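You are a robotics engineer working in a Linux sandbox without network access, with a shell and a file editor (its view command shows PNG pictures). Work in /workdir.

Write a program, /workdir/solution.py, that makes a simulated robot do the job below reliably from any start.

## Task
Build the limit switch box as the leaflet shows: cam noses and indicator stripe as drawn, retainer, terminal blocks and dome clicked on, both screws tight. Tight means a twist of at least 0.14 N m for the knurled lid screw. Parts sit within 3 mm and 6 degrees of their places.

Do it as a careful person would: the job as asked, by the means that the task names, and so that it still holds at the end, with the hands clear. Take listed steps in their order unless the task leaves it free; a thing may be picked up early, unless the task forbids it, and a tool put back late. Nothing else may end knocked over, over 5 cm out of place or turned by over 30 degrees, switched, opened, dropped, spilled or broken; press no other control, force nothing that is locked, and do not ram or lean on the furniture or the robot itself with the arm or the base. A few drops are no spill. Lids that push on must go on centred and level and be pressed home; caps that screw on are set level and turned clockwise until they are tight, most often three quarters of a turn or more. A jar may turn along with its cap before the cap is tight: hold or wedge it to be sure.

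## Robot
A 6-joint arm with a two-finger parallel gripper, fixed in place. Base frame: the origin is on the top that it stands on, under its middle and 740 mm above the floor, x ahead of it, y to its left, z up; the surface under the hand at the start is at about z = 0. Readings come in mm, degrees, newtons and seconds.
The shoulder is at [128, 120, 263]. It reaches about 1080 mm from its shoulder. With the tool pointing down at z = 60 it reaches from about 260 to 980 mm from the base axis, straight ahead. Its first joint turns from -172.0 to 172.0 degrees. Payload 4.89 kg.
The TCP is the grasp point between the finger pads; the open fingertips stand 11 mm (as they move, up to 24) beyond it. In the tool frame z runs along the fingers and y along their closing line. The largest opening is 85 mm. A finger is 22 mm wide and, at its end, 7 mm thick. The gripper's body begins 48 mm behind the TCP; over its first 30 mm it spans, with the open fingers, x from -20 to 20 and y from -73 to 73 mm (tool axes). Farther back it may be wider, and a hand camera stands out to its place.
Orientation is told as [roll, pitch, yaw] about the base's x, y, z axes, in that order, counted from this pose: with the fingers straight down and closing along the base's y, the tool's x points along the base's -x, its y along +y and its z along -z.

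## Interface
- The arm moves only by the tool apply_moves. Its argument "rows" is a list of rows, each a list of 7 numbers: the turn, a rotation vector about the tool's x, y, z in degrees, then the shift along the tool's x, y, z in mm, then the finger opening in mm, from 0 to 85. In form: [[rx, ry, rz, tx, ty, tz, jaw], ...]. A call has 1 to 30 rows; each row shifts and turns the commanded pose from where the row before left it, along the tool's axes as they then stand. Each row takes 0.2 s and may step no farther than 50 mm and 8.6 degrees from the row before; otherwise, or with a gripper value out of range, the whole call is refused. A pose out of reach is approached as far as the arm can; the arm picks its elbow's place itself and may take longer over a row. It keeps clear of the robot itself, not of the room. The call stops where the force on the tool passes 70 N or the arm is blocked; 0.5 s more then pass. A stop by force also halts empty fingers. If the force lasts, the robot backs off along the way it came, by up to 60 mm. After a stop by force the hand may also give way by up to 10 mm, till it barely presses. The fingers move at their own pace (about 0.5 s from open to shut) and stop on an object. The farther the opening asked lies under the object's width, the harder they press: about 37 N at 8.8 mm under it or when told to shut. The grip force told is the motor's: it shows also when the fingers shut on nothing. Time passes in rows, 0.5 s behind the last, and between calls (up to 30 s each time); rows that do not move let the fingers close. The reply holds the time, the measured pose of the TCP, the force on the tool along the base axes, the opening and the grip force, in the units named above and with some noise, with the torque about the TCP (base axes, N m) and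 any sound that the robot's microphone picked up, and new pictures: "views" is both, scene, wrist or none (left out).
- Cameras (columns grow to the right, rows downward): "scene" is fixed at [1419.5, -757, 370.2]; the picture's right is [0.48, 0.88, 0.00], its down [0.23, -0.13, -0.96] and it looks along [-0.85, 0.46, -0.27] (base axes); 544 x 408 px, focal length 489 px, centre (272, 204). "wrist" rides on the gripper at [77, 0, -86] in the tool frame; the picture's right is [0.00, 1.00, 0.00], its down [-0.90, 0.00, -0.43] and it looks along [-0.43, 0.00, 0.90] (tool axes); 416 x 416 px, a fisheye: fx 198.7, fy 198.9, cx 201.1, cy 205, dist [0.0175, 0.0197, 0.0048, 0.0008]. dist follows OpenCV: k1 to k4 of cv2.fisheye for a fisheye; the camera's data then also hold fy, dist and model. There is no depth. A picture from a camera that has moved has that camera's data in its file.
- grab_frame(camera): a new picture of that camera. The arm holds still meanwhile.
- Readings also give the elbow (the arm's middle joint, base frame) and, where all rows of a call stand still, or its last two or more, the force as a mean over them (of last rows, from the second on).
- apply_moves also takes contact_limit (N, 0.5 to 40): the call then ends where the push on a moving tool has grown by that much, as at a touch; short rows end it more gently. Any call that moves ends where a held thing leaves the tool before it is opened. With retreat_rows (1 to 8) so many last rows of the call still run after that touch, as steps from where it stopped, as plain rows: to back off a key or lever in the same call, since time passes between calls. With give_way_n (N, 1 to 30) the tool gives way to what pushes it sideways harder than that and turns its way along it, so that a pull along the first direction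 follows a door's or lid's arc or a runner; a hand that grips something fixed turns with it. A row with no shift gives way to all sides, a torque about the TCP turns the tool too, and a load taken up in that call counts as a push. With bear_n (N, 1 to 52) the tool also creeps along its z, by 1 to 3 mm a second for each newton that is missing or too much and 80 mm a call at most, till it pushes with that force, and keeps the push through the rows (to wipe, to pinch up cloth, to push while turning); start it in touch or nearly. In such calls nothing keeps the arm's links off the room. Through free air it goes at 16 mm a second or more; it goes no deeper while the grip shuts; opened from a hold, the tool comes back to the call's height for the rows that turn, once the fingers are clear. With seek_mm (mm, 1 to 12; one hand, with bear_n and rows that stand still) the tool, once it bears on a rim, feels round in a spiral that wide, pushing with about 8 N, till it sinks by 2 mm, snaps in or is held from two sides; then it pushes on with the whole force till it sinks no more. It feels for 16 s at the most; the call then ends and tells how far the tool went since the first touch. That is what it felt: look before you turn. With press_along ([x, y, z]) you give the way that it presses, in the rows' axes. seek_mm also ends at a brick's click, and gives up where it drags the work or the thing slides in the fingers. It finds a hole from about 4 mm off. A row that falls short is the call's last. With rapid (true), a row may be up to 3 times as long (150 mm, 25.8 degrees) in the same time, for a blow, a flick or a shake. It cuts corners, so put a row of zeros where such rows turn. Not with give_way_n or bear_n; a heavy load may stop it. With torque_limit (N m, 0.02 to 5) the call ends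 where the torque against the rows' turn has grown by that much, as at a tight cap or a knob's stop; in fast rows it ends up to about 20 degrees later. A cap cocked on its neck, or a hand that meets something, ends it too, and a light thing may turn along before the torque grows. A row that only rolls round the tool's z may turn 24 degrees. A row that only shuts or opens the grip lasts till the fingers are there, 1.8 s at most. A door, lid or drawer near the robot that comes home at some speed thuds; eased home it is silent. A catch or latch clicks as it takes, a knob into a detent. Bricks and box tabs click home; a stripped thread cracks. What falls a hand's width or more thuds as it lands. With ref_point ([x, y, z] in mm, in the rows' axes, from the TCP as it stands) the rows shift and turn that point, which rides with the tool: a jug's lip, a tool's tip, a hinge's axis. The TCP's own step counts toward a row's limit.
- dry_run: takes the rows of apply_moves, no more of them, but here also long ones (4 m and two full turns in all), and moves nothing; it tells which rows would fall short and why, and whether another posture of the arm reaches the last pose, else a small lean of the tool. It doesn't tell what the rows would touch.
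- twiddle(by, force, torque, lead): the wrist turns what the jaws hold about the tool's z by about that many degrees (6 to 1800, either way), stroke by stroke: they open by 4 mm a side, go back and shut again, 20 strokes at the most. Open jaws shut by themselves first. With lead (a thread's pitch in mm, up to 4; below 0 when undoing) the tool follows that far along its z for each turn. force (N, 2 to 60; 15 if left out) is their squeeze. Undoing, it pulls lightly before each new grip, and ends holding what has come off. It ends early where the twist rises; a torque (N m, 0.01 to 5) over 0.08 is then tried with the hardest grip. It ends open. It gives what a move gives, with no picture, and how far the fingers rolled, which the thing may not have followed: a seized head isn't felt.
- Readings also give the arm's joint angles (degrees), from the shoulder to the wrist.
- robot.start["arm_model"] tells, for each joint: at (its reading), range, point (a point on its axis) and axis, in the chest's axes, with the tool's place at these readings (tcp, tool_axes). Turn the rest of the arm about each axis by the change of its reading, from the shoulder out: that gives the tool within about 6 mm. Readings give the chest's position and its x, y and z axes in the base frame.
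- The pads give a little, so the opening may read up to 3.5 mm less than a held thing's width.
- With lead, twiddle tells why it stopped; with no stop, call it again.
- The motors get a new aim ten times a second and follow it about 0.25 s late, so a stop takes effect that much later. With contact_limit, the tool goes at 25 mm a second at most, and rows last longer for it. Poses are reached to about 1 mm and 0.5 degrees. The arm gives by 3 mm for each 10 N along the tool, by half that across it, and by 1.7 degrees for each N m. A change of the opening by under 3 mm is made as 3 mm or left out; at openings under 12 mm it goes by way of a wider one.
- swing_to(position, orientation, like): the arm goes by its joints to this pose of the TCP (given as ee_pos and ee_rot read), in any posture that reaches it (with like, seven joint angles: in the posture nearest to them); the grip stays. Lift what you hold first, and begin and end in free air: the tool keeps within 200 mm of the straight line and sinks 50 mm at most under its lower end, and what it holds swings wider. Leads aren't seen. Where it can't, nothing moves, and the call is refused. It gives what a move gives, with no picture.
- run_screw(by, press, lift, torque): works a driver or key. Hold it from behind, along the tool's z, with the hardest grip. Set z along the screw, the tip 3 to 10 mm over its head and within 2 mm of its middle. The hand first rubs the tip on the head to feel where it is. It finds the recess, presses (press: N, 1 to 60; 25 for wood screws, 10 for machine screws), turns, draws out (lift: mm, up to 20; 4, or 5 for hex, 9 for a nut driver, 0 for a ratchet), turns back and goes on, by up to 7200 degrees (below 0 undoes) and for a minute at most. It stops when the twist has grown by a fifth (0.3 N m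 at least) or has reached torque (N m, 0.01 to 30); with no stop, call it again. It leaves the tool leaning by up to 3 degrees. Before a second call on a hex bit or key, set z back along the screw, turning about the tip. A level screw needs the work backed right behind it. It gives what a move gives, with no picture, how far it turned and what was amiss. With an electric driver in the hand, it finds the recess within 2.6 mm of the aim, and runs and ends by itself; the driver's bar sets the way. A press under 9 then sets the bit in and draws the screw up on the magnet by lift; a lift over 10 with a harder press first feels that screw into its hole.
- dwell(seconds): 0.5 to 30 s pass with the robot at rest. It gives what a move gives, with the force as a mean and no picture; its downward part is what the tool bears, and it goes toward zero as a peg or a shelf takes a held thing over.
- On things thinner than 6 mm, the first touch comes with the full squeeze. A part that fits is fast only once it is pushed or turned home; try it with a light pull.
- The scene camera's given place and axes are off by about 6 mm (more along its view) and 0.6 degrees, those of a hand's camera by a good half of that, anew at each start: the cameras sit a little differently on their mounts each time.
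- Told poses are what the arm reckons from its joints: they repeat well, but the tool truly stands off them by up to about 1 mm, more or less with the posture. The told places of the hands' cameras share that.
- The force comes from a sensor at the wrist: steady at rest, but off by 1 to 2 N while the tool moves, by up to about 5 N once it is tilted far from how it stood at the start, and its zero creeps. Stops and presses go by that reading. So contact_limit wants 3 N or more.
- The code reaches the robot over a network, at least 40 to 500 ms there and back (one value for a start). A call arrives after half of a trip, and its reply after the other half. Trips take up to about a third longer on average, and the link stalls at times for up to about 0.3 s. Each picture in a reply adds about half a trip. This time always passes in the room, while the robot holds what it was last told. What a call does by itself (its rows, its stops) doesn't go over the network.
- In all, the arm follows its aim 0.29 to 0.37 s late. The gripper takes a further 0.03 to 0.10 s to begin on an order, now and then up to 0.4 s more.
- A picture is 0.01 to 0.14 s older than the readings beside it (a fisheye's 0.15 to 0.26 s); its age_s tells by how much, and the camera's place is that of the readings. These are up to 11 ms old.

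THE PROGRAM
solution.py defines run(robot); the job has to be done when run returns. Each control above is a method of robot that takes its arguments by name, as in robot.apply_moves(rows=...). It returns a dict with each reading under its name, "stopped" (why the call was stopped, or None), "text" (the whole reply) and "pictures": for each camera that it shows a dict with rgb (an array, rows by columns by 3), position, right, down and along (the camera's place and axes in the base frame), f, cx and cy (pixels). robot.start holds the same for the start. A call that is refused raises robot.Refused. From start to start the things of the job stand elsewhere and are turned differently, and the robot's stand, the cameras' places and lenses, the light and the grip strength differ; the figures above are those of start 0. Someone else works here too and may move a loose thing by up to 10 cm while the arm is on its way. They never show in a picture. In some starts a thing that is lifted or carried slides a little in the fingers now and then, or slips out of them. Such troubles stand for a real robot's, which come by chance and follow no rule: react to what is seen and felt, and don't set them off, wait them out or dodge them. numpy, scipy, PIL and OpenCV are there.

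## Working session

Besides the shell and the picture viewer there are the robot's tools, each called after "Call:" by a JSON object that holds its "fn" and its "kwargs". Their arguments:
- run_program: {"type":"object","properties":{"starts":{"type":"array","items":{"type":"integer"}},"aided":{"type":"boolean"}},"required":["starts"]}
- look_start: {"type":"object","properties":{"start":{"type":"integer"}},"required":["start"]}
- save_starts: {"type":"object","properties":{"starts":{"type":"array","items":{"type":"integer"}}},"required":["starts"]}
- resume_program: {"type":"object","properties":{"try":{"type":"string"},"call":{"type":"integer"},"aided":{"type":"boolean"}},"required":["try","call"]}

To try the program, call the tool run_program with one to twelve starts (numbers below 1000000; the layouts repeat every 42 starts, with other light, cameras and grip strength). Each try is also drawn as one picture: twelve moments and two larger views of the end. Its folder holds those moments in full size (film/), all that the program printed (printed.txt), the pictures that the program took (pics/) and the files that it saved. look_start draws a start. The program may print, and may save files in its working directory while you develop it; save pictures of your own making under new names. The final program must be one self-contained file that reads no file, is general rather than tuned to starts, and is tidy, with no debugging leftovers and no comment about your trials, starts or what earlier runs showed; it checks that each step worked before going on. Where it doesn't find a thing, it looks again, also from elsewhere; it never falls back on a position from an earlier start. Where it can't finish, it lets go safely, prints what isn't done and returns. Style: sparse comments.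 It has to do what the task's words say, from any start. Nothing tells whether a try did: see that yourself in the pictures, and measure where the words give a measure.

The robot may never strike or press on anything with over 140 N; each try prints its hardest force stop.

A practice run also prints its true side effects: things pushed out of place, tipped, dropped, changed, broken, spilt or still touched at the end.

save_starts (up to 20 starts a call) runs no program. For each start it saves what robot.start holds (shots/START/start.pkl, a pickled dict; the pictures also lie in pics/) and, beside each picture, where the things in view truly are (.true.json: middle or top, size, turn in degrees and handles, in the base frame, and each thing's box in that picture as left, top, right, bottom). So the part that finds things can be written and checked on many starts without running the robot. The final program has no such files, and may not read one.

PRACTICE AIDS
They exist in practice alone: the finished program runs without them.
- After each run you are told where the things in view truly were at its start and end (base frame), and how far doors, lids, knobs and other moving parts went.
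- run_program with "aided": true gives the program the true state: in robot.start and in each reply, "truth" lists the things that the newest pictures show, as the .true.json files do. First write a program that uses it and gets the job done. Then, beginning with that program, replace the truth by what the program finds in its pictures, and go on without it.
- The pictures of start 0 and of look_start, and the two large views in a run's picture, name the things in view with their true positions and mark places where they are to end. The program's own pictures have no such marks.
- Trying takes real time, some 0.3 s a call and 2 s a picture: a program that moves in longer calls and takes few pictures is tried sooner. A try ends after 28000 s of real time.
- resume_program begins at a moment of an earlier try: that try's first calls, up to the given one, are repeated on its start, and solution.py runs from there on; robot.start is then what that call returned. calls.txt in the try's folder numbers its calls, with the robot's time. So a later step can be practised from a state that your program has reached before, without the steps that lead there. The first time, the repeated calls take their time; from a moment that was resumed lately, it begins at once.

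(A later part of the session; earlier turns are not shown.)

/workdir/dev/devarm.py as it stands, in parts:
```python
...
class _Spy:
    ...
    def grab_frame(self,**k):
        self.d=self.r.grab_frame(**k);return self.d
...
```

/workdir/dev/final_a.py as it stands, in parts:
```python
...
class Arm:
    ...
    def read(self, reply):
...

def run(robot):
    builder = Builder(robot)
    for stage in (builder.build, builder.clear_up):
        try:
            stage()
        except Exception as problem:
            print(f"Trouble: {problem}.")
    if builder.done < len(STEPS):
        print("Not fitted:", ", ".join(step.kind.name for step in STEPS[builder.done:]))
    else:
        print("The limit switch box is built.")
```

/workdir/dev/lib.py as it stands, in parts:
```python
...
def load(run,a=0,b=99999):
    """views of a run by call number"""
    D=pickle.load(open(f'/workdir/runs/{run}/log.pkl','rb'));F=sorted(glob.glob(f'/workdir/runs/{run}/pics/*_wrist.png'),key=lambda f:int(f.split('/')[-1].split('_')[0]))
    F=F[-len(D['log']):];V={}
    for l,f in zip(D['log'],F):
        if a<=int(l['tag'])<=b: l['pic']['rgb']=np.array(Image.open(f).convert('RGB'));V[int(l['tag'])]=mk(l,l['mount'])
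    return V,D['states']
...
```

```bash
cd /workdir; cat > /tmp/a.py <<'E'
import glob,pickle,numpy as np,collections
np.set_printoptions(suppress=True,precision=1,linewidth=200)
def wrap(a): return (a+180)%360-180
first=True
for d in sorted(glob.glob('runs/03[45]_*')):
    D=pickle.load(open(d+'/log.pkl','rb'));S=D['states'];c0,c1=S[11]['call'],S[13]['call']
    last={}
    for l in D['log']:
        if int(l['tag'])<=c1:
            for t in l['truth'] or []:
                last[t['name']]=(l['tag'],t)
    if first: print([(k,v[0]) for k,v in last.items()],c0,c1); first=False
    b=[v for k,v in last.items() if 'housing' in k or 'box' in k][0][1]
    by=b['yaw']; c,s=np.cos(np.radians(by)),np.sin(np.radians(by))
    o=[]
    for n,e in(('red cam',180),('green cam',-90),('cam shaft',0)):
        if n in last:
            tag,t=last[n];p=np.array(t['centre'])-b['centre']
            q=np.array([c*p[0]+s*p[1],-s*p[0]+c*p[1],t['centre'][2]])
            o.append(f'{n[:5]} @{int(tag)-c0} {q} {wrap(t["yaw"]-by-e):.1f} t{t["tilt"]}')
    print(d[5:],' | '.join(o))
E
python3 /tmp/a.py
```

```text
[('shaft bush', '575'), ('cam shaft', '575'), ('red cam', '575'), ('cam spacer', '575'), ('green cam', '575'), ('microswitch', '575'), ('switch insulator', '575'), ('switch box lid', '575'), ('indicator drum', '575'), ('switch retainer', '575'), ('grey terminal block', '575'), ('blue terminal block', '575'), ('yellow terminal block', '575'), ('knurled lid screw', '575'), ('clear dome', '536')] 509 575
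034_start247 red c @66 [ 3.  0. 41.] 0.0 t0 | green @66 [-0.  3. 59.] -90.0 t0 | cam s @66 [ 0. -0. 58.] -180.0 t0
034_start249 red c @82 [-2.  0. 41.] -180.0 t1 | green @82 [ 0. -3. 59.] 90.0 t1 | cam s @82 [ 0.  0. 58.] 0.0 t0
034_start250 red c @76 [-3.  0. 41.] -180.0 t0 | green @76 [ 1. -3. 59.] 91.0 t0 | cam s @76 [ 0.  0. 58.] 1.0 t0
034_start251 red c @90 [ 3.  1. 41.] 0.0 t0 | green @90 [ 1.  3. 59.] -90.0 t0 | cam s @90 [-0.  0. 58.] -180.0 t0
034_start252 red c @78 [-2.  0. 41.] -180.0 t0 | green @78 [ 0. -3. 59.] 90.0 t0 | cam s @78 [ 0.  0. 58.] 0.0 t0
034_start253 red c @64 [ 3.  0. 41.] 0.0 t0 | green @64 [-0.  3. 59.] -89.0 t0 | cam s @64 [ 0. -0. 58.] -180.0 t0
034_start254 red c @91 [-3.  0. 41.] -179.0 t0 | green @91 [ 0. -3. 59.] 90.0 t0 | cam s @91 [ 0.  0. 58.] 0.0 t0
034_start255 red c @75 [-3.  0. 41.] -179.0 t0 | green @75 [ 0. -3. 59.] 91.0 t0 | cam s @75 [ 0.  0. 58.] 1.0 t0
034_start256 red c @110 [-2.  0. 41.] -178.0 t0 | green @110 [ 0. -2. 59.] 91.0 t0 | cam s @110 [ 0.  0. 58.] 1.0 t0
034_start257 red c @63 [ 3.  1. 41.] 0.0 t0 | green @63 [ 0.  3. 59.] -91.0 t0 | cam s @63 [ 0.  1. 58.] 179.0 t0
034_start258 red c @66 [-2. -1. 41.] -179.0 t1 | green @66 [ 0. -3. 59.] 91.0 t1 | cam s @66 [ 0.  0. 58.] 0.0 t0
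034_start259 red c @76 [ 3.  1. 41.] 0.0 t0 | green @76 [ 0.  3. 59.] -89.0 t0 | cam s @76 [-0.  0. 58.] -179.0 t0
035_start260 red c @82 [ 3. -0. 41.] 0.0 t0 | green @82 [-1.  3. 59.] -89.0 t0 | cam s @82 [-0.  0. 58.] -180.0 t0
035_start261 red c @64 [-3.5 -0.7 41. ] -179.0 t0 | green @64 [ 0.7 -3.5 59. ] 91.0 t0 | cam s @64 [ 0.  0. 58.] 1.0 t0
035_start262 red c @79 [-2.8 -0.  41. ] 179.0 t0 | green @79 [ 0.  -2.8 59. ] 89.0 t0 | cam s @79 [ 0.  0. 58.] -1.0 t0
035_start263 red c @81 [-2.  0. 41.] -180.0 t0 | green @81 [ 0. -3. 59.] 91.0 t0 | cam s @81 [ 0.  0. 58.] 1.0 t0
035_start264 red c @176 [-3. -1. 41.] -180.0 t0 | green @176 [ 0. -3. 59.] 90.0 t0 | cam s @176 [ 0.  0. 58.] 0.0 t0
035_start265 red c @82 [ 2.1  0.7 41. ] 0.0 t0 | green @82 [-0.7  2.1 59. ] -91.0 t0 | cam s @82 [ 0. -0. 58.] 179.0 t0
035_start266 red c @90 [-3.  0. 41.] -180.0 t0 | green @90 [ 0. -3. 59.] 90.0 t0 | cam s @90 [ 0.  0. 58.] 0.0 t0
035_start267 red c @63 [-2. -1. 41.] -178.0 t0 | green @50 [ 1. -4. 59.] 90.0 t0 | cam s @63 [ 0.  0. 58.] 0.0 t0
035_start269 red c @63 [ 2.  0. 41.] 2.0 t0 | green @63 [-1.  3. 59.] -90.0 t0 | cam s @63 [ 0. -0. 58.] -180.0 t0
035_start270 red c @90 [ 3.  0. 41.] 0.0 t0 | green @52 [-0.  3. 59.] -91.0 t0 | cam s @90 [ 0. -0. 58.] 179.0 t0
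035_start271 red c @62 [ 2. -0. 41.] 0.0 t0 | green @62 [-1.  3. 59.] -90.0 t0 | cam s @62 [-1.  0. 58.] -180.0 t0
035_start272 red c @74 [-3. -1. 41.] -180.0 t0 | green @74 [ 0. -3. 59.] 90.0 t0 | cam s @74 [ 0.  0. 58.] 0.0 t0
```

```bash
cd /workdir; cat > /tmp/a.py <<'E'
import glob,pickle,numpy as np,collections
np.set_printoptions(suppress=True,precision=1,linewidth=200)
def wrap(a): return (a+180)%360-180
for d in sorted(glob.glob('runs/03[45]_*')):
    D=pickle.load(open(d+'/log.pkl','rb'));S=D['states'];c0,c1=S[11]['call'],S[13]['call']
    last={}
    for l in D['log']:
        if int(l['tag'])<=c1:
            for t in l['truth'] or []:
                last[t['name']]=(l['tag'],t)
    box=np.array(S[0]['things'][0][1]); by=np.degrees(np.arctan2(box[1,0],box[0,0]))
    o=[]
    for n,e in(('red cam',180),('green cam',-90),('cam shaft',0),('switch box lid',0)):
        tag,t=last[n]
        o.append(f'{n[:6]} {wrap(t["yaw"]-by-e):7.1f}')
    print(d[5:],' | '.join(o))
E
python3 /tmp/a.py; grep -n "lid" solution.py | head -80; wc solution.py
```

```text
034_start247 red ca  -179.7 | green     90.3 | cam sh     0.3 | switch  -179.7
034_start249 red ca  -179.8 | green     90.2 | cam sh     0.2 | switch     0.2
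034_start250 red ca   179.5 | green     90.5 | cam sh     0.5 | switch    -0.5
034_start251 red ca  -180.0 | green     90.0 | cam sh     0.0 | switch  -180.0
034_start252 red ca   179.8 | green     89.8 | cam sh    -0.2 | switch    -0.2
034_start253 red ca  -179.8 | green     91.2 | cam sh     0.2 | switch  -179.8
034_start254 red ca  -179.1 | green     89.9 | cam sh    -0.1 | switch    -0.1
034_start255 red ca  -179.1 | green     90.9 | cam sh     0.9 | switch    -0.1
034_start256 red ca  -177.9 | green     91.1 | cam sh     1.1 | switch     0.1
034_start257 red ca   180.0 | green     89.0 | cam sh    -1.0 | switch   180.0
034_start258 red ca  -178.9 | green     91.1 | cam sh     0.1 | switch     0.1
034_start259 red ca  -179.8 | green     91.2 | cam sh     1.2 | switch  -179.8
035_start260 red ca   179.9 | green     90.9 | cam sh    -0.1 | switch   179.9
035_start261 red ca  -179.1 | green     90.9 | cam sh     0.9 | switch    -0.1
035_start262 red ca   178.9 | green     88.9 | cam sh    -1.1 | switch    -0.1
035_start263 red ca   179.9 | green     90.9 | cam sh     0.9 | switch    -0.1
035_start264 red ca  -179.9 | green     90.1 | cam sh     0.1 | switch     0.1
035_start265 red ca   180.0 | green     89.0 | cam sh    -1.0 | switch   180.0
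035_start266 red ca  -180.0 | green     90.0 | cam sh     0.0 | switch     0.0
035_start267 red ca  -178.2 | green     89.8 | cam sh    -0.2 | switch    -0.2
035_start269 red ca  -178.0 | green     90.0 | cam sh    -0.0 | switch   180.0
035_start270 red ca   179.9 | green     88.9 | cam sh    -1.1 | switch   179.9
035_start271 red ca  -179.8 | green     90.2 | cam sh     0.2 | switch  -179.8
035_start272 red ca   179.8 | green     89.8 | cam sh    -0.2 | switch    -0.2
100:        self.solids, self.corners, self.rows = [], [], []
127:        self.solids.append((normals, offsets))
159:        for normals, offsets in self.solids:
169:        return np.min([(points @ normals.T - offsets).max(1) for normals, offsets in self.solids], axis=0)
269:def lid_shape():
363:LID = Kind("lid", lid_shape(), 180, (46, 55), (0.45, -0.16, -0.3), (UPRIGHT,), lowest=47)
364:SCREW = Kind("lid screw", screw_shape(), 0, (55, 67), STEEL,
384:    push: float = 8.0        # how hard it can be pushed without sliding in the fingers
1230:    def solids(self, *without):
1233:    def large_solids(self, *without):
1240:        return self.large_solids(thing, *near) + [(other.shape, other.pose) for other in near if other is not thing]
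1246:        return Room(self.solids(*without) + plate, self.leaflet, bearing, self.failed, 56 if tall_ones_known else 130)
1257:    def shows(self, tool, places, solids):
1260:        for shape, pose in [(ROBOT_BODY, np.eye(4)), *solids]:
1310:        room, solids = self.room(), self.large_solids()
1313:            return self.shows(tool, places, solids) * np.minimum(1.4 * sight((tool @ CAMERA)[:3, 3], places), 0.5)
1338:        for patch in pale_patches(views, self.tint, self.large_solids()):
1340:                        * self.shows(view.tool, patch[None, :3, 3], self.large_solids())[0])]
1401:                    thing.pose = refine(thing.shape, thing.pose, near, ON_TABLE, self.large_solids(thing), (4, 3, 2, 2))
1406:        screens = screens + self.large_solids(target)
1422:        masked = self.large_solids(around) + ([(around.shape, around.pose)] if around else [])
1444:        room, solids, target = self.room(), self.large_solids(thing), thing.middle
1453:        costs += 150 * np.array([1 - self.shows(tool, corners, solids).mean() for tool in tools])
1470:        screens, place = self.large_solids(thing), np.r_[thing.middle[:2], self.box.pose[2, 3]]
1790:def slid(home, along, back, yaw):
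1791:    """The leaflet's pose after sliding along the table's edge, back toward it, and about its near rear corner."""
1809:    leaflet = slid(home, *offset)
1819:        leaflet = slid(home, *offset)
1823:        shares = [(board_gap(slid(home, *offset), links) > LINK_RADII[:17] + margin).all(1).mean() for links in arms]
1829:        corner = np.linalg.norm((carry(slid(home, *offset) @ BOARD, (-210, 305, 0)) - SHOULDER)[:2])
1834:        retreat = np.diff([carry(inv(box) @ pose, (0, 90, 0))[1] for pose in (home, slid(home, *goal))])
1959:    def has_slid(self):
2022:    def slide_leaflet(self, way):
2028:                poses = np.array([bench.leaflet, *(slid(self.leaflet_home, *offset) for offset in way)])
2052:            self.slide_leaflet(way)
2059:            self.slide_leaflet([*trail[-2::-1], np.divide(trail[0], 3)])
2122:                self.reseat_lid()
2156:    def reseat_lid(self):
2157:        """Until a screw holds it, the lid may get knocked onto the housing's rim."""
2242:        if step.kind is not SHAFT and self.has_slid() and self.retries < 5:
2243:            raise Mishap(f"the {step.kind.name} has slid in the fingers")
2246:            raise Mishap("the lid may have been knocked")
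2259:        """Dabs the screw's tip round the goal until it drops into the lid; rubbing would turn it in the fingers."""
  2366  14089 117719 solution.py
```

View /workdir/start0/pics/000_wrist.png

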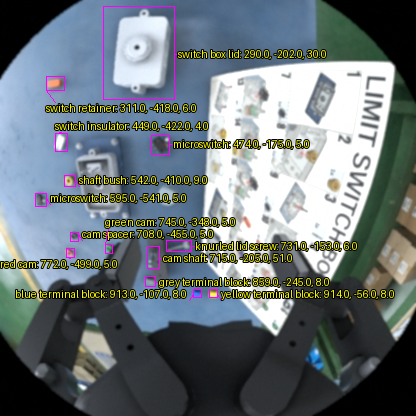

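Call:
{"fn": "run_program", "kwargs": {"starts": [1020,1021,1022,1023,1024,1025,1026,1027,1028,1029,1030,1031]}}

```text
start 1020: the program ran to its end; ended at 1948 s after 755 calls; force stops 0; side effects: none; picture: runs/037_start1020/film.png
truly, at the start (base frame, mm): shaft bush middle [480.0, -513.0, 9.0], turned 4.0 degrees; cam shaft middle [665.0, -255.0, 51.0], turned 0.0 degrees; red cam middle [590.0, -216.0, 5.0], turned 35.0 degrees; cam spacer middle [659.0, -345.0, 5.0], turned -60.0 degrees; green cam middle [894.0, -379.0, 5.0], turned -17.0 degrees; microswitch middle [355.0, -436.0, 5.0], turned -159.0 degrees; microswitch middle [112.0, -276.0, 5.0], turned 74.0 degrees; switch insulator middle [144.0, -435.0, 4.0], turned 100.0 degrees; switch box lid middle [121.0, -537.0, 30.0], turned 17.0 degrees; indicator drum middle [848.0, -457.0, 8.0], turned 172.0 degrees; switch retainer middle [137.0, -364.0, 6.0], turned 37.0 degrees; grey terminal block middle [939.0, -565.0, 8.0], turned -87.0 degrees; blue terminal block middle [834.0, -140.0, 8.0], turned 174.0 degrees; yellow terminal block middle [830.0, -321.0, 8.0], turned -23.0 degrees; knurled lid screw middle [382.0, -243.0, 6.0], turned -24.0 degrees; knurled lid screw middle [584.0, -494.0, 6.0], turned -57.0 degrees
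truly, at the end (base frame, mm): switch box lid middle [500.0, -370.0, 64.0], turned 0.0 degrees; indicator drum middle [500.0, -371.0, 101.0], turned -180.0 degrees; knurled lid screw middle [572.0, -370.0, 59.0], turned 38.0 degrees; knurled lid screw middle [428.0, -370.0, 59.0], turned 116.0 degrees; clear dome middle [500.0, -370.0, 102.0], turned -146.0 degrees; limit switch box leaflet middle [477.0, -32.0, 133.0], turned 0.0 degrees
The limit switch box is built.

start 1021: the program ran to its end; ended at 1834 s after 667 calls; force stops 0; side effects: none; picture: runs/037_start1021/film.png
truly, at the start (base frame, mm): shaft bush middle [816.0, -195.0, 9.0], turned -87.0 degrees; cam shaft middle [785.0, -226.0, 51.0], turned -45.0 degrees; red cam middle [905.0, -201.0, 5.0], turned 99.0 degrees; cam spacer middle [467.0, -227.0, 5.0], turned 44.0 degrees; green cam middle [727.0, -93.0, 5.0], turned -84.0 degrees; microswitch middle [420.0, -282.0, 5.0], turned 85.0 degrees; microswitch middle [518.0, 78.0, 5.0], turned 70.0 degrees; switch insulator middle [398.0, -81.0, 4.0], turned 172.0 degrees; switch box lid middle [426.0, 198.0, 30.0], turned 172.0 degrees; indicator drum middle [684.0, -355.0, 8.0], turned 33.0 degrees; switch retainer middle [283.0, 0.0, 6.0], turned -52.0 degrees; grey terminal block middle [850.0, -361.0, 8.0], turned 10.0 degrees; blue terminal block middle [763.0, -384.0, 8.0], turned 119.0 degrees; yellow terminal block middle [858.0, -526.0, 8.0], turned 119.0 degrees; knurled lid screw middle [597.0, -440.0, 6.0], turned -80.0 degrees; knurled lid screw middle [607.0, -300.0, 6.0], turned -7.0 degrees
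truly, at the end (base frame, mm): switch box lid middle [587.0, -191.0, 64.0], turned 135.0 degrees; indicator drum middle [587.0, -190.0, 101.0], turned -45.0 degrees; knurled lid screw middle [638.0, -242.0, 59.0], turned 128.0 degrees; knurled lid screw middle [536.0, -140.0, 59.0], turned 132.0 degrees; clear dome middle [587.0, -191.0, 102.0], turned 35.0 degrees; limit switch box leaflet middle [763.0, 83.0, 133.0], turned -46.0 degrees
The limit switch box is built.

start 1022: the program ran to its end; ended at 2129 s after 742 calls; force stops 0; side effects: none; picture: runs/037_start1022/film.png
truly, at the start (base frame, mm): shaft bush middle [525.0, -421.0, 9.0], turned -53.0 degrees; cam shaft middle [715.0, -155.0, 51.0], turned 0.0 degrees; red cam middle [943.0, -313.0, 5.0], turned -141.0 degrees; cam spacer middle [920.0, -220.0, 5.0], turned -78.0 degrees; green cam middle [707.0, -506.0, 5.0], turned -48.0 degrees; microswitch middle [734.0, -280.0, 5.0], turned 111.0 degrees; microswitch middle [420.0, -586.0, 5.0], turned 172.0 degrees; switch insulator middle [431.0, -333.0, 4.0], turned -1.0 degrees; switch box lid middle [296.0, -281.0, 30.0], turned 4.0 degrees; indicator drum middle [822.0, -315.0, 8.0], turned 102.0 degrees; switch retainer middle [188.0, -266.0, 6.0], turned 14.0 degrees; grey terminal block middle [498.0, -369.0, 8.0], turned 166.0 degrees; blue terminal block middle [730.0, -358.0, 8.0], turned -101.0 degrees; yellow terminal block middle [752.0, -100.0, 8.0], turned 41.0 degrees; knurled lid screw middle [787.0, 22.0, 6.0], turned 30.0 degrees; knurled lid screw middle [558.0, -488.0, 6.0], turned -135.0 degrees
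truly, at the end (base frame, mm): switch box lid middle [550.0, -270.0, 64.0], turned 0.0 degrees; indicator drum middle [550.0, -270.0, 101.0], turned 1.0 degrees; knurled lid screw middle [622.0, -270.0, 59.0], turned 150.0 degrees; knurled lid screw middle [478.0, -270.0, 59.0], turned 146.0 degrees; clear dome middle [550.0, -270.0, 102.0], turned -94.0 degrees; limit switch box leaflet middle [474.0, -68.0, 133.0], turned 0.0 degrees
The limit switch box is built.

start 1023: the program ran to its end; ended at 1767 s after 636 calls; force stops 0; side effects: none; picture: runs/037_start1023/film.png
truly, at the start (base frame, mm): shaft bush middle [721.0, -389.0, 9.0], turned 122.0 degrees; cam shaft middle [665.0, -255.0, 51.0], turned 0.0 degrees; red cam middle [874.0, -223.0, 5.0], turned 137.0 degrees; cam spacer middle [607.0, -286.0, 5.0], turned -113.0 degrees; microswitch middle [44.0, -556.0, 5.0], turned 137.0 degrees; microswitch middle [304.0, -272.0, 5.0], turned 180.0 degrees; switch insulator middle [128.0, -416.0, 4.0], turned -69.0 degrees; switch box lid middle [446.0, -538.0, 30.0], turned -27.0 degrees; indicator drum middle [761.0, -515.0, 8.0], turned -156.0 degrees; switch retainer middle [278.0, -449.0, 6.0], turned -8.0 degrees; grey terminal block middle [733.0, -446.0, 8.0], turned -112.0 degrees; blue terminal block middle [874.0, -373.0, 8.0], turned -145.0 degrees; yellow terminal block middle [811.0, -325.0, 8.0], turned -27.0 degrees; knurled lid screw middle [677.0, -209.0, 6.0], turned -49.0 degrees; knurled lid screw middle [615.0, -579.0, 6.0], turned -4.0 degrees; clear dome middle [447.0, -215.0, 13.0], turned -167.0 degrees
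truly, at the end (base frame, mm): switch box lid middle [500.0, -370.0, 64.0], turned 0.0 degrees; indicator drum middle [500.0, -370.0, 101.0], turned 180.0 degrees; knurled lid screw middle [572.0, -370.0, 59.0], turned 83.0 degrees; knurled lid screw middle [428.0, -370.0, 59.0], turned 117.0 degrees; clear dome middle [500.0, -370.0, 102.0], turned 179.0 degrees; limit switch box leaflet middle [538.0, -29.0, 133.0], turned 4.0 degrees
The limit switch box is built.

start 1024: the program ran to its end; ended at 1906 s after 645 calls; force stops 0; side effects: none; picture: runs/037_start1024/film.png
truly, at the start (base frame, mm): shaft bush middle [342.0, -836.0, 9.0], turned -59.0 degrees; cam shaft middle [445.0, -665.0, 51.0], turned -90.0 degrees; red cam middle [196.0, -520.0, 5.0], turned 117.0 degrees; cam spacer middle [196.0, -755.0, 5.0], turned -155.0 degrees; green cam middle [135.0, -732.0, 5.0], turned 175.0 degrees; microswitch middle [213.0, -54.0, 5.0], turned 176.0 degrees; microswitch middle [345.0, -215.0, 5.0], turned -23.0 degrees; switch insulator middle [313.0, -347.0, 4.0], turned -90.0 degrees; switch box lid middle [133.0, -414.0, 30.0], turned 177.0 degrees; indicator drum middle [522.0, -723.0, 8.0], turned -12.0 degrees; switch retainer middle [229.0, -259.0, 6.0], turned -127.0 degrees; grey terminal block middle [279.0, -812.0, 8.0], turned -61.0 degrees; blue terminal block middle [281.0, -672.0, 8.0], turned -148.0 degrees; yellow terminal block middle [141.0, -657.0, 8.0], turned 127.0 degrees; knurled lid screw middle [539.0, -863.0, 6.0], turned -33.0 degrees; knurled lid screw middle [350.0, -917.0, 6.0], turned 107.0 degrees
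truly, at the end (base frame, mm): switch box lid middle [330.0, -500.0, 64.0], turned -90.0 degrees; indicator drum middle [329.0, -501.0, 101.0], turned -90.0 degrees; knurled lid screw middle [330.0, -572.0, 59.0], turned 175.0 degrees; knurled lid screw middle [330.0, -428.0, 59.0], turned 114.0 degrees; clear dome middle [330.0, -500.0, 102.0], turned 144.0 degrees; limit switch box leaflet middle [619.0, -452.0, 133.0], turned -99.0 degrees
The limit switch box is built.

start 1025: the program ran to its end; ended at 2082 s after 747 calls; force stops 0; side effects: none; picture: runs/037_start1025/film.png
truly, at the start (base frame, mm): shaft bush middle [566.0, -573.0, 9.0], turned 132.0 degrees; cam shaft middle [715.0, -255.0, 51.0], turned 0.0 degrees; red cam middle [680.0, -370.0, 5.0], turned -25.0 degrees; cam spacer middle [853.0, -387.0, 5.0], turned 73.0 degrees; green cam middle [934.0, -287.0, 5.0], turned -42.0 degrees; microswitch middle [316.0, -483.0, 5.0], turned -45.0 degrees; microswitch middle [605.0, -488.0, 5.0], turned -27.0 degrees; switch insulator middle [187.0, -507.0, 4.0], turned 146.0 degrees; switch box lid middle [231.0, -303.0, 30.0], turned 159.0 degrees; indicator drum middle [762.0, -394.0, 8.0], turned 76.0 degrees; switch retainer middle [204.0, -560.0, 6.0], turned -21.0 degrees; grey terminal block middle [693.0, -507.0, 8.0], turned -163.0 degrees; blue terminal block middle [466.0, -246.0, 8.0], turned -29.0 degrees; yellow terminal block middle [747.0, -146.0, 8.0], turned 180.0 degrees; knurled lid screw middle [592.0, -237.0, 6.0], turned 28.0 degrees; knurled lid screw middle [799.0, -548.0, 6.0], turned -15.0 degrees
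truly, at the end (base frame, mm): switch box lid middle [550.0, -370.0, 64.0], turned 180.0 degrees; indicator drum middle [549.0, -370.0, 101.0], turned 0.0 degrees; knurled lid screw middle [478.0, -370.0, 59.0], turned 116.0 degrees; knurled lid screw middle [622.0, -370.0, 59.0], turned 82.0 degrees; clear dome middle [550.0, -370.0, 102.0], turned -98.0 degrees; limit switch box leaflet middle [461.0, -80.0, 133.0], turned 4.0 degrees
The limit switch box is built.

start 1026: the program ran to its end; ended at 2557 s after 862 calls; force stops 0; side effects: none; picture: runs/037_start1026/film.png
truly, at the start (base frame, mm): shaft bush middle [752.0, -375.0, 9.0], turned 94.0 degrees; cam shaft middle [715.0, -205.0, 51.0], turned 0.0 degrees; red cam middle [626.0, -501.0, 5.0], turned -133.0 degrees; cam spacer middle [699.0, -310.0, 5.0], turned -81.0 degrees; green cam middle [698.0, -140.0, 5.0], turned -79.0 degrees; microswitch middle [81.0, -346.0, 5.0], turned -92.0 degrees; microswitch middle [408.0, -273.0, 5.0], turned -164.0 degrees; switch insulator middle [556.0, -184.0, 4.0], turned 162.0 degrees; switch box lid middle [199.0, -226.0, 30.0], turned -175.0 degrees; indicator drum middle [837.0, -487.0, 8.0], turned 78.0 degrees; switch retainer middle [155.0, -357.0, 6.0], turned -37.0 degrees; grey terminal block middle [625.0, -445.0, 8.0], turned 92.0 degrees; blue terminal block middle [462.0, -466.0, 8.0], turned 29.0 degrees; yellow terminal block middle [920.0, -313.0, 8.0], turned 133.0 degrees; knurled lid screw middle [877.0, -127.0, 6.0], turned 26.0 degrees; knurled lid screw middle [971.0, -144.0, 6.0], turned -82.0 degrees
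truly, at the end (base frame, mm): switch box lid middle [550.0, -320.0, 64.0], turned 180.0 degrees; indicator drum middle [551.0, -320.0, 101.0], turned 0.0 degrees; knurled lid screw middle [622.0, -320.0, 59.0], turned 89.0 degrees; knurled lid screw middle [478.0, -320.0, 59.0], turned 113.0 degrees; clear dome middle [550.0, -320.0, 102.0], turned -71.0 degrees; limit switch box leaflet middle [549.0, 14.0, 133.0], turned 1.0 degrees
The limit switch box is built.

start 1027: the program ran to its end; ended at 1736 s after 653 calls; force stops 0; side effects: none; picture: runs/037_start1027/film.png
truly, at the start (base frame, mm): shaft bush middle [501.0, -460.0, 9.0], turned -41.0 degrees; cam shaft middle [715.0, -205.0, 51.0], turned 0.0 degrees; red cam middle [681.0, -302.0, 5.0], turned -103.0 degrees; cam spacer middle [718.0, -556.0, 5.0], turned -155.0 degrees; green cam middle [990.0, -270.0, 5.0], turned 130.0 degrees; microswitch middle [681.0, -434.0, 5.0], turned 166.0 degrees; microswitch middle [623.0, -219.0, 5.0], turned -58.0 degrees; switch insulator middle [248.0, -510.0, 4.0], turned -78.0 degrees; switch box lid middle [395.0, -439.0, 30.0], turned 88.0 degrees; indicator drum middle [875.0, -320.0, 8.0], turned 156.0 degrees; switch retainer middle [200.0, -520.0, 6.0], turned -12.0 degrees; grey terminal block middle [474.0, -417.0, 8.0], turned 90.0 degrees; blue terminal block middle [689.0, -365.0, 8.0], turned 113.0 degrees; yellow terminal block middle [678.0, -133.0, 8.0], turned -10.0 degrees; knurled lid screw middle [765.0, -407.0, 6.0], turned 81.0 degrees; knurled lid screw middle [817.0, -435.0, 6.0], turned -83.0 degrees
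truly, at the end (base frame, mm): switch box lid middle [550.0, -320.0, 64.0], turned 180.0 degrees; indicator drum middle [550.0, -320.0, 101.0], turned 180.0 degrees; knurled lid screw middle [478.0, -320.0, 59.0], turned 117.0 degrees; knurled lid screw middle [622.0, -320.0, 59.0], turned 86.0 degrees; clear dome middle [550.0, -320.0, 102.0], turned 56.0 degrees; limit switch box leaflet middle [582.0, 27.0, 133.0], turned 2.0 degrees
The limit switch box is built.

start 1028: the program ran to its end; ended at 1972 s after 739 calls; force stops 0; side effects: none; picture: runs/037_start1028/film.png
truly, at the start (base frame, mm): shaft bush middle [813.0, -451.0, 9.0], turned 9.0 degrees; cam shaft middle [665.0, -205.0, 51.0], turned 0.0 degrees; red cam middle [558.0, -124.0, 5.0], turned 89.0 degrees; cam spacer middle [698.0, -303.0, 5.0], turned 75.0 degrees; green cam middle [840.0, -405.0, 5.0], turned 166.0 degrees; microswitch middle [511.0, -433.0, 5.0], turned -130.0 degrees; microswitch middle [187.0, -446.0, 5.0], turned 152.0 degrees; switch insulator middle [106.0, -252.0, 4.0], turned -77.0 degrees; switch box lid middle [257.0, -278.0, 30.0], turned 31.0 degrees; indicator drum middle [704.0, -72.0, 8.0], turned 158.0 degrees; switch retainer middle [117.0, -372.0, 6.0], turned 3.0 degrees; grey terminal block middle [642.0, -504.0, 8.0], turned -178.0 degrees; blue terminal block middle [486.0, -510.0, 8.0], turned -108.0 degrees; yellow terminal block middle [842.0, -257.0, 8.0], turned 92.0 degrees; knurled lid screw middle [787.0, -306.0, 6.0], turned -161.0 degrees; knurled lid screw middle [842.0, -544.0, 6.0], turned 82.0 degrees
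truly, at the end (base frame, mm): switch box lid middle [500.0, -320.0, 64.0], turned 0.0 degrees; indicator drum middle [500.0, -320.0, 101.0], turned 180.0 degrees; knurled lid screw middle [428.0, -320.0, 59.0], turned 116.0 degrees; knurled lid screw middle [572.0, -320.0, 59.0], turned 146.0 degrees; clear dome middle [500.0, -320.0, 102.0], turned -135.0 degrees; limit switch box leaflet middle [440.0, 24.0, 133.0], turned -4.0 degrees
The limit switch box is built.

start 1029: the simulator could not run this start; take another

start 1030: the program ran to its end; ended at 2049 s after 766 calls; force stops 0; side effects: none; picture: runs/037_start1030/film.png
truly, at the start (base frame, mm): shaft bush middle [759.0, 60.0, 9.0], turned -114.0 degrees; cam shaft middle [580.0, 219.0, 51.0], turned 45.0 degrees; red cam middle [747.0, 207.0, 5.0], turned 66.0 degrees; cam spacer middle [768.0, 139.0, 5.0], turned -177.0 degrees; green cam middle [767.0, 337.0, 5.0], turned 153.0 degrees; microswitch middle [626.0, 152.0, 5.0], turned -1.0 degrees; microswitch middle [275.0, -290.0, 5.0], turned 91.0 degrees; switch insulator middle [509.0, -189.0, 4.0], turned -86.0 degrees; switch box lid middle [355.0, -143.0, 30.0], turned 121.0 degrees; indicator drum middle [671.0, 423.0, 8.0], turned -39.0 degrees; switch retainer middle [404.0, -338.0, 6.0], turned 9.0 degrees; grey terminal block middle [901.0, 226.0, 8.0], turned -11.0 degrees; blue terminal block middle [894.0, 311.0, 8.0], turned -36.0 degrees; yellow terminal block middle [698.0, 225.0, 8.0], turned 77.0 degrees; knurled lid screw middle [605.0, -50.0, 6.0], turned -33.0 degrees; knurled lid screw middle [811.0, 229.0, 6.0], turned 171.0 degrees
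truly, at the end (base frame, mm): switch box lid middle [545.0, 21.0, 64.0], turned -135.0 degrees; indicator drum middle [545.0, 21.0, 101.0], turned -135.0 degrees; knurled lid screw middle [595.0, 72.0, 59.0], turned 131.0 degrees; knurled lid screw middle [494.0, -30.0, 59.0], turned 131.0 degrees; clear dome middle [545.0, 21.0, 102.0], turned 117.0 degrees; limit switch box leaflet middle [434.0, 281.0, 133.0], turned 43.0 degrees
The limit switch box is built.

start 1031: the program ran to its end; ended at 1955 s after 695 calls; force stops 0; side effects: none; picture: runs/037_start1031/film.png
truly, at the start (base frame, mm): shaft bush middle [707.0, -291.0, 9.0], turned 143.0 degrees; cam shaft middle [665.0, -155.0, 51.0], turned 0.0 degrees; red cam middle [689.0, -242.0, 5.0], turned -177.0 degrees; cam spacer middle [719.0, -411.0, 5.0], turned -8.0 degrees; green cam middle [648.0, -548.0, 5.0], turned 117.0 degrees; microswitch middle [334.0, -211.0, 5.0], turned -12.0 degrees; microswitch middle [447.0, -426.0, 5.0], turned -151.0 degrees; switch insulator middle [518.0, -395.0, 4.0], turned -57.0 degrees; switch box lid middle [261.0, -474.0, 30.0], turned -160.0 degrees; indicator drum middle [598.0, -346.0, 8.0], turned 113.0 degrees; switch retainer middle [109.0, -346.0, 6.0], turned 0.0 degrees; grey terminal block middle [826.0, -355.0, 8.0], turned 20.0 degrees; blue terminal block middle [861.0, -298.0, 8.0], turned -74.0 degrees; yellow terminal block middle [636.0, -409.0, 8.0], turned -67.0 degrees; knurled lid screw middle [748.0, -348.0, 6.0], turned 172.0 degrees; knurled lid screw middle [529.0, -176.0, 6.0], turned -76.0 degrees
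truly, at the end (base frame, mm): switch box lid middle [500.0, -270.0, 64.0], turned 180.0 degrees; indicator drum middle [500.0, -270.0, 101.0], turned 180.0 degrees; knurled lid screw middle [572.0, -270.0, 59.0], turned 152.0 degrees; knurled lid screw middle [428.0, -270.0, 59.0], turned 125.0 degrees; clear dome middle [500.0, -270.0, 102.0], turned -133.0 degrees; limit switch box leaflet middle [454.0, 32.0, 133.0], turned -12.0 degrees
The limit switch box is built.
```

```bash
cd /workdir; md5sum solution.py; cat dev/inside.py; for d in runs/037_*; do echo $d $(cat $d/printed.txt | tr '\n' '|'); done
```

```text
15aa320813574b9fefcae20d394f5c88  solution.py
"""inside.py RUN start:x,y,yaw ...  the last close pictures of the open box, with the inner parts measured against the housing"""
exec(open('/workdir/dev/lib.py').read())
run=sys.argv[1];ims=[]
def view(f):
    p=json.load(open(f));p['rgb']=np.array(Image.open(f[:-4]+'png').convert('RGB'));p.setdefault('fy',p['f'])
    return mk(dict(pic=p,opening=85,tag=f.split('/')[-1][:3]),np.eye(4))
for a in sys.argv[2:]:
    s,r=a.split(':');x,y,yaw=map(float,r.split(','));box=flat(x,y,0,yaw);keep=[]
    for f in sorted(glob.glob(f'/workdir/runs/{run}_start{s}/pics/*_wrist.json'),key=lambda f:int(f.split('/')[-1].split('_')[0])):
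        e=np.array(json.load(open(f))['position'])
        if np.hypot(e[0]-x,e[1]-y)>130 or e[2]>260: continue
        v=view(f);c=v.project(carry(box,[(38,-22,47),(38,0,47)]))
        if not v.inside(c).all(): continue
        m=np.zeros(v.rgb.shape[:2],np.uint8);cv2.circle(m,tuple(c[0].astype(int).tolist()),14,1,-1);R,G,B=v.rgb[m>0].T
        m[:]=0;cv2.circle(m,tuple(c[1].astype(int).tolist()),14,1,-1);r,g,b=v.rgb[m>0].T
        if ((G>1.5*B)&(G>.7*R)).mean()>.3 and (b>1.6*r).mean()>.3: keep.append(v)
    inner=[(st.kind.shape,box@st.seat) for st in STEPS[:12]];rated=[]
    for v in keep[-5:]:
        h,sc=locate(HOUSING,[box@flat(z=z) for z in(-5,0,5)],[v],9,inner,np.array([3,3,3,.5,.5,1]));v.tool=box@inv(h)@v.tool
        rated.append((locate(GREY_BLOCK.shape,[inner[11][1]],[v],2,inner[:11]+[(HOUSING,box)],NEAR_TABLE)[1],v))
    V=[v for q,v in sorted(rated,key=lambda t:-t[0])[:2]];out=[]
    for i in(2,4,7,8,9,10,11):
        sh,p=inner[i];q,sc=locate(sh,[p@flat(yaw=w) for w in(-8,0,8)],V,4,inner[:i]+inner[i+1:]+[(HOUSING,box)],np.array([2,2,1.5,0,0,5]));o=inv(p)@q
        out.append(f'{STEPS[i].kind.name[:5]} {np.linalg.norm(o[:3,3]):.1f}mm {yaw_of(o):+.0f}° ({sc:.2f})')
    print(s,[v.tag for v in V],' | '.join(out))
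    v=max(V,key=lambda v:v.eye[2]-np.linalg.norm(v.eye[:2]-[x,y]));g=np.dstack(np.meshgrid(np.linspace(-85,85,400),np.linspace(62,-62,292),48.))
    im=np.ascontiguousarray(sample(v.rgb,v.project(carry(box,g))).astype(np.uint8));cv2.putText(im,s,(4,18),0,.6,(255,255,0),2);ims.append(im)
while len(ims)%4: ims.append(ims[0]*0)
Image.fromarray(np.vstack([np.hstack(ims[i:i+4]) for i in range(0,len(ims),4)])).save('/workdir/v/a.jpg',quality=88)
runs/037_start1020 The limit switch box is built.|
runs/037_start1021 The limit switch box is built.|
runs/037_start1022 The limit switch box is built.|
runs/037_start1023 The limit switch box is built.|
runs/037_start1024 The limit switch box is built.|
runs/037_start1025 The limit switch box is built.|
runs/037_start1026 The limit switch box is built.|
runs/037_start1027 The limit switch box is built.|
runs/037_start1028 The limit switch box is built.|
runs/037_start1030 The limit switch box is built.|
runs/037_start1031 The limit switch box is built.|
```

```bash
cd /workdir; python3 dev/inside.py 037 1020:500,-370,0 1021:587,-191,-45 1022:550,-270,0 1023:500,-370,0 1024:330,-500,-90 1025:550,-370,0 1026:550,-320,0 1027:550,-320,0 1028:500,-320,0 1030:545,21,45 1031:500,-270,0
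```

```text
1020 ['574', '562'] red c 3.6mm +13° (0.45) | green 0.4mm +1° (0.63) | micro 1.0mm +1° (0.62) | retai 0.5mm +1° (0.74) | blue  0.5mm +2° (0.66) | yello 0.8mm -0° (0.72) | grey  0.8mm +1° (0.50)
1021 ['536', '534'] red c 3.4mm +5° (0.51) | green 1.2mm -1° (0.65) | micro 1.1mm -0° (0.53) | retai 0.9mm +1° (0.69) | blue  0.7mm -1° (0.62) | yello 0.7mm +0° (0.71) | grey  0.3mm -0° (0.58)
1022 ['587', '585'] red c 2.0mm -6° (0.66) | green 0.2mm -2° (0.66) | micro 0.9mm -0° (0.63) | retai 1.0mm +1° (0.74) | blue  0.4mm +1° (0.76) | yello 0.1mm +1° (0.67) | grey  0.4mm +2° (0.62)
1023 ['501', '503'] red c 2.3mm -4° (0.59) | green 1.0mm +2° (0.58) | micro 1.1mm +1° (0.53) | retai 1.0mm +0° (0.76) | blue  0.3mm +1° (0.66) | yello 0.3mm +0° (0.65) | grey  1.5mm -1° (0.63)
1024 ['508', '506'] red c 2.4mm +2° (0.54) | green 2.1mm +2° (0.58) | micro 1.5mm +0° (0.51) | retai 1.8mm -2° (0.64) | blue  0.5mm +1° (0.65) | yello 0.8mm -0° (0.72) | grey  0.5mm +0° (0.61)
1025 ['575', '587'] red c 2.7mm +14° (0.62) | green 1.0mm +2° (0.66) | micro 0.4mm +1° (0.66) | retai 0.6mm -0° (0.66) | blue  1.6mm -0° (0.70) | yello 1.7mm +0° (0.68) | grey  1.1mm +0° (0.57)
1026 ['631', '643'] red c 2.5mm +12° (0.62) | green 1.6mm +1° (0.67) | micro 0.1mm +1° (0.55) | retai 0.8mm -0° (0.70) | blue  0.3mm +0° (0.72) | yello 1.4mm +0° (0.69) | grey  0.8mm -1° (0.69)
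1027 ['512', '500'] red c 1.3mm -5° (0.47) | green 0.9mm +2° (0.56) | micro 0.7mm +0° (0.55) | retai 0.5mm -1° (0.68) | blue  0.4mm +3° (0.66) | yello 1.0mm +2° (0.71) | grey  0.9mm -0° (0.55)
1028 ['582', '585'] red c 1.6mm +5° (0.51) | green 0.8mm +0° (0.56) | micro 1.8mm +1° (0.51) | retai 1.2mm -1° (0.71) | blue  0.4mm +1° (0.66) | yello 0.3mm +2° (0.55) | grey  0.5mm -0° (0.52)
1030 ['574', '560'] red c 2.8mm -9° (0.66) | green 0.9mm +0° (0.62) | micro 1.2mm +1° (0.57) | retai 0.7mm +0° (0.73) | blue  0.4mm -0° (0.67) | yello 0.1mm +1° (0.65) | grey  1.0mm -0° (0.55)
1031 ['538', '536'] red c 2.3mm +1° (0.64) | green 0.3mm -0° (0.66) | micro 0.8mm -2° (0.60) | retai 0.4mm -0° (0.71) | blue  0.2mm +0° (0.70) | yello 0.1mm -1° (0.70) | grey  0.2mm -3° (0.58)
```

View /workdir/v/a.jpg

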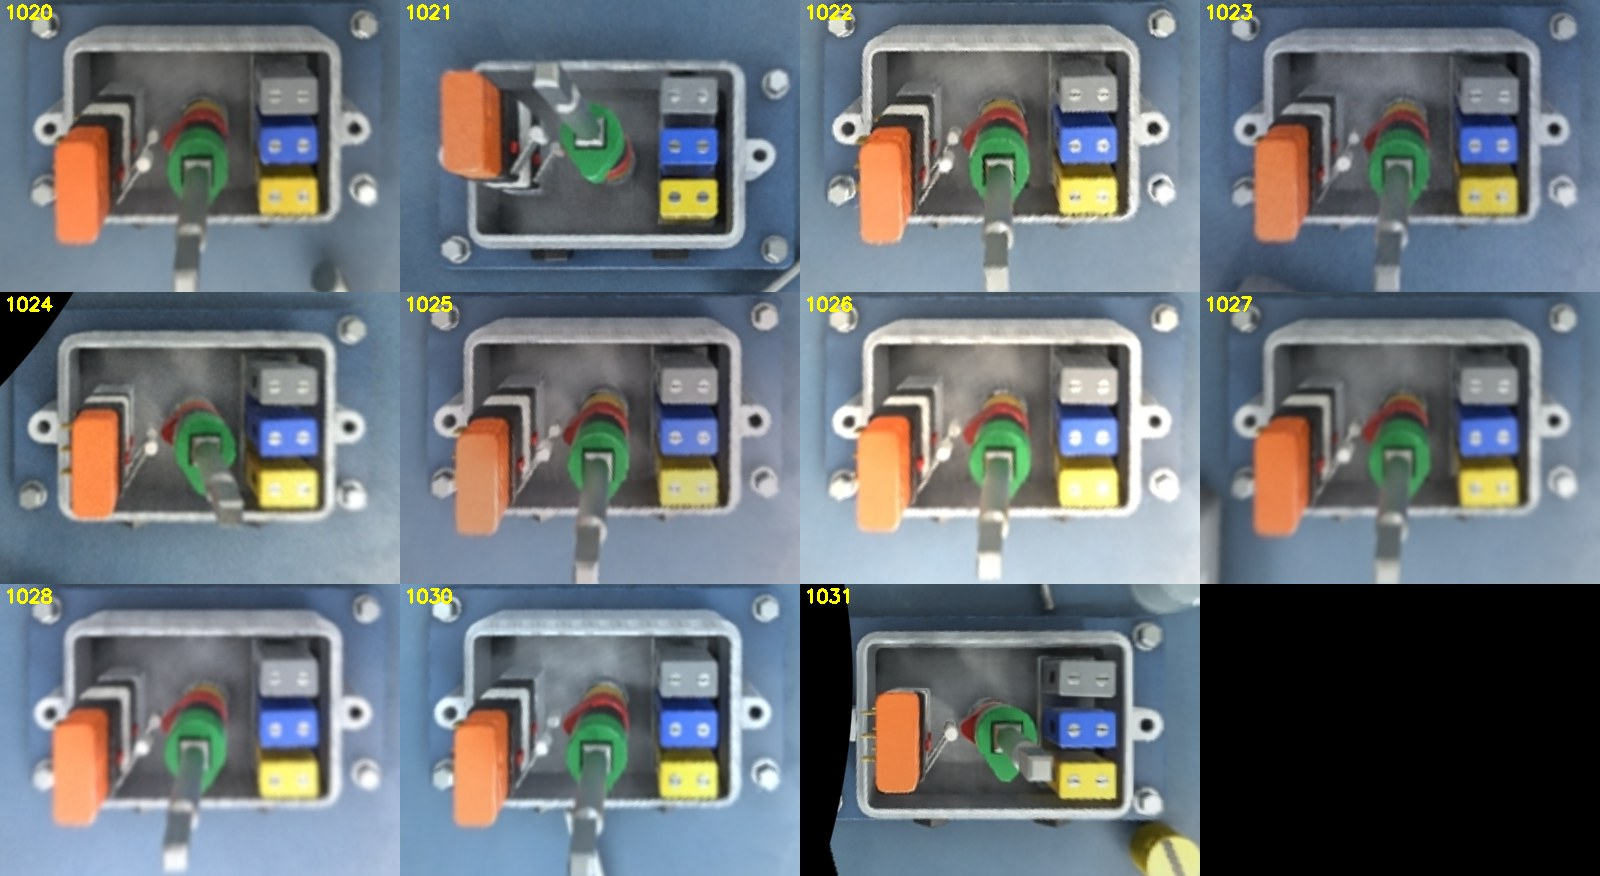

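View /workdir/runs/037_start1026/film.png

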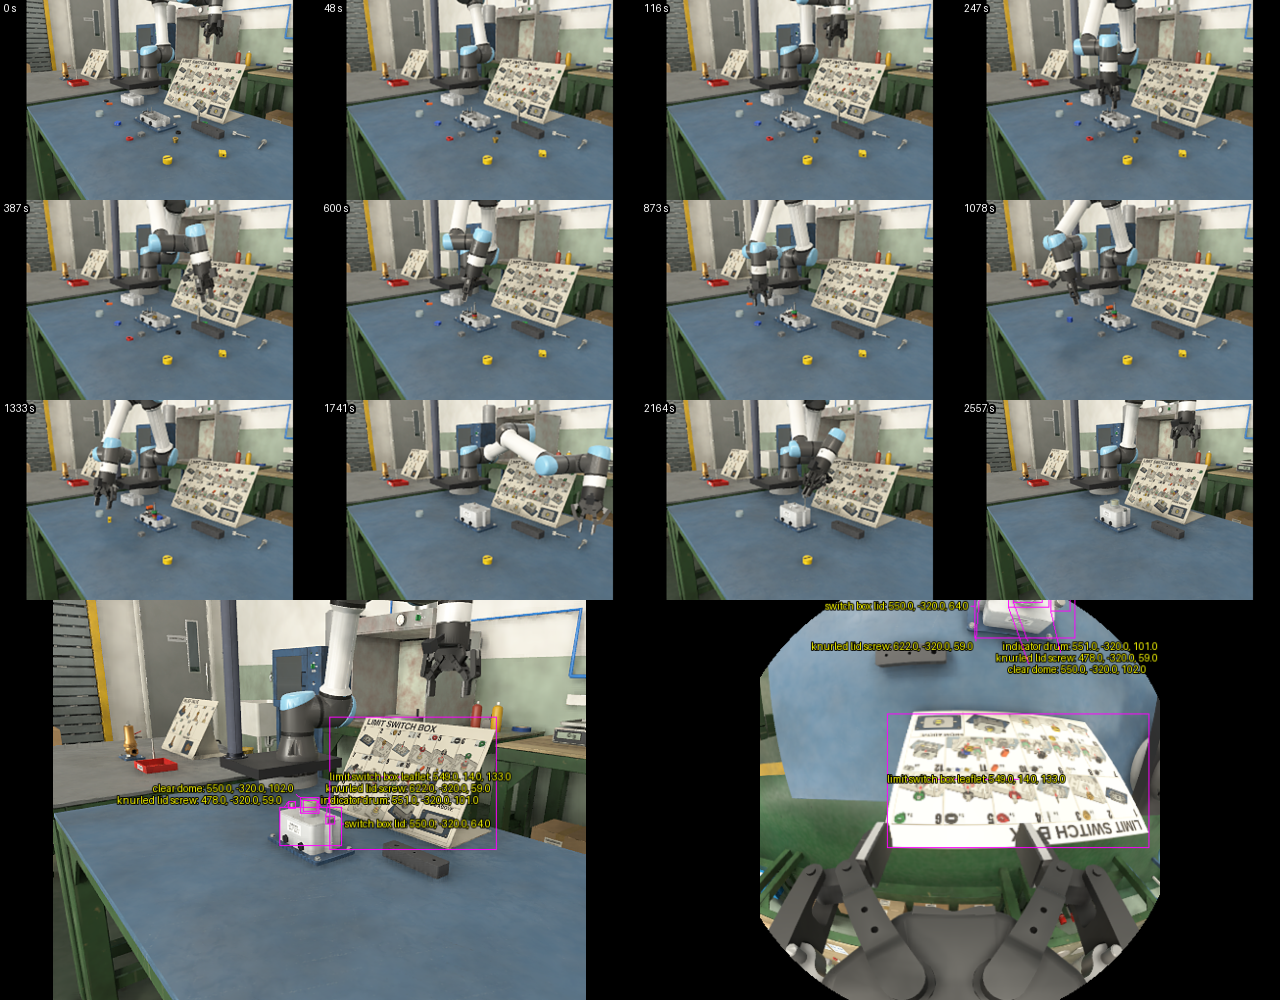

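```bash
cd /workdir; tail -25 solution.py; python3 - <<'E'
s=open('dev/final_a.py').read()
probe='''def run(robot):
    if robot.start.get("truth") is not None:
        for t in robot.grab_frame(camera="wrist")["truth"]:
            print(t)
        return
'''
assert s.count('def run(robot):\n')==1
open('solution.py','w').write(s.replace('def run(robot):\n',probe))
E
sed -n '573,590p' runs/037_start1025/calls.txt | cut -c1-120
```

```text
    def tighten(self, step, thing):
        """Turns the screw by its knurled head; it is tight when the twist is reached twice running."""
        arm, box = self.arm, self.bench.box.pose
        pose = placed(box, [*(box @ step.seat)[:2, 3], thing.pose[2, 3]])
        grasps = [upright_grasp(SCREW, pose, yaw_of(box) + turn, step.tips) for turn in range(0, 360, 90)]
        grasp = min(grasps, key=lambda grasp: abs(posture(grasp.tool[None])[2][0]))
        self.travel(raised(grasp.tool, 25), grasp.width + 10)
        self.touch_down(grasp.tool)
        self.tight = (arm.twiddle(1800) or arm.twiddle(1800)) and arm.twiddle(30)
        self.inserted = arm.opening > grasp.width / 2
        self.lift(40)


def run(robot):
    builder = Builder(robot)
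    for stage in (builder.build, builder.clear_up):
        try:
            stage()
        except Exception as problem:
            print(f"Trouble: {problem}.")
    if builder.done < len(STEPS):
        print("Not fitted:", ", ".join(step.kind.name for step in STEPS[builder.done:]))
    else:
        print("The limit switch box is built.")
573 1406.3 s grab_frame
574 1412.2 s apply_moves
575 1412.4 s grab_frame
576 1417.1 s apply_moves
577 1422.2 s apply_moves
578 1422.5 s grab_frame
579 1424.3 s apply_moves
580 1426.8 s apply_moves
581 1428.5 s apply_moves
582 1428.7 s grab_frame
583 1430.8 s apply_moves
584 1437.7 s apply_moves
585 1437.9 s grab_frame
586 1439.9 s apply_moves
587 1442.0 s apply_moves
588 1445.2 s apply_moves
589 1447.7 s apply_moves
590 1449.5 s apply_moves
```

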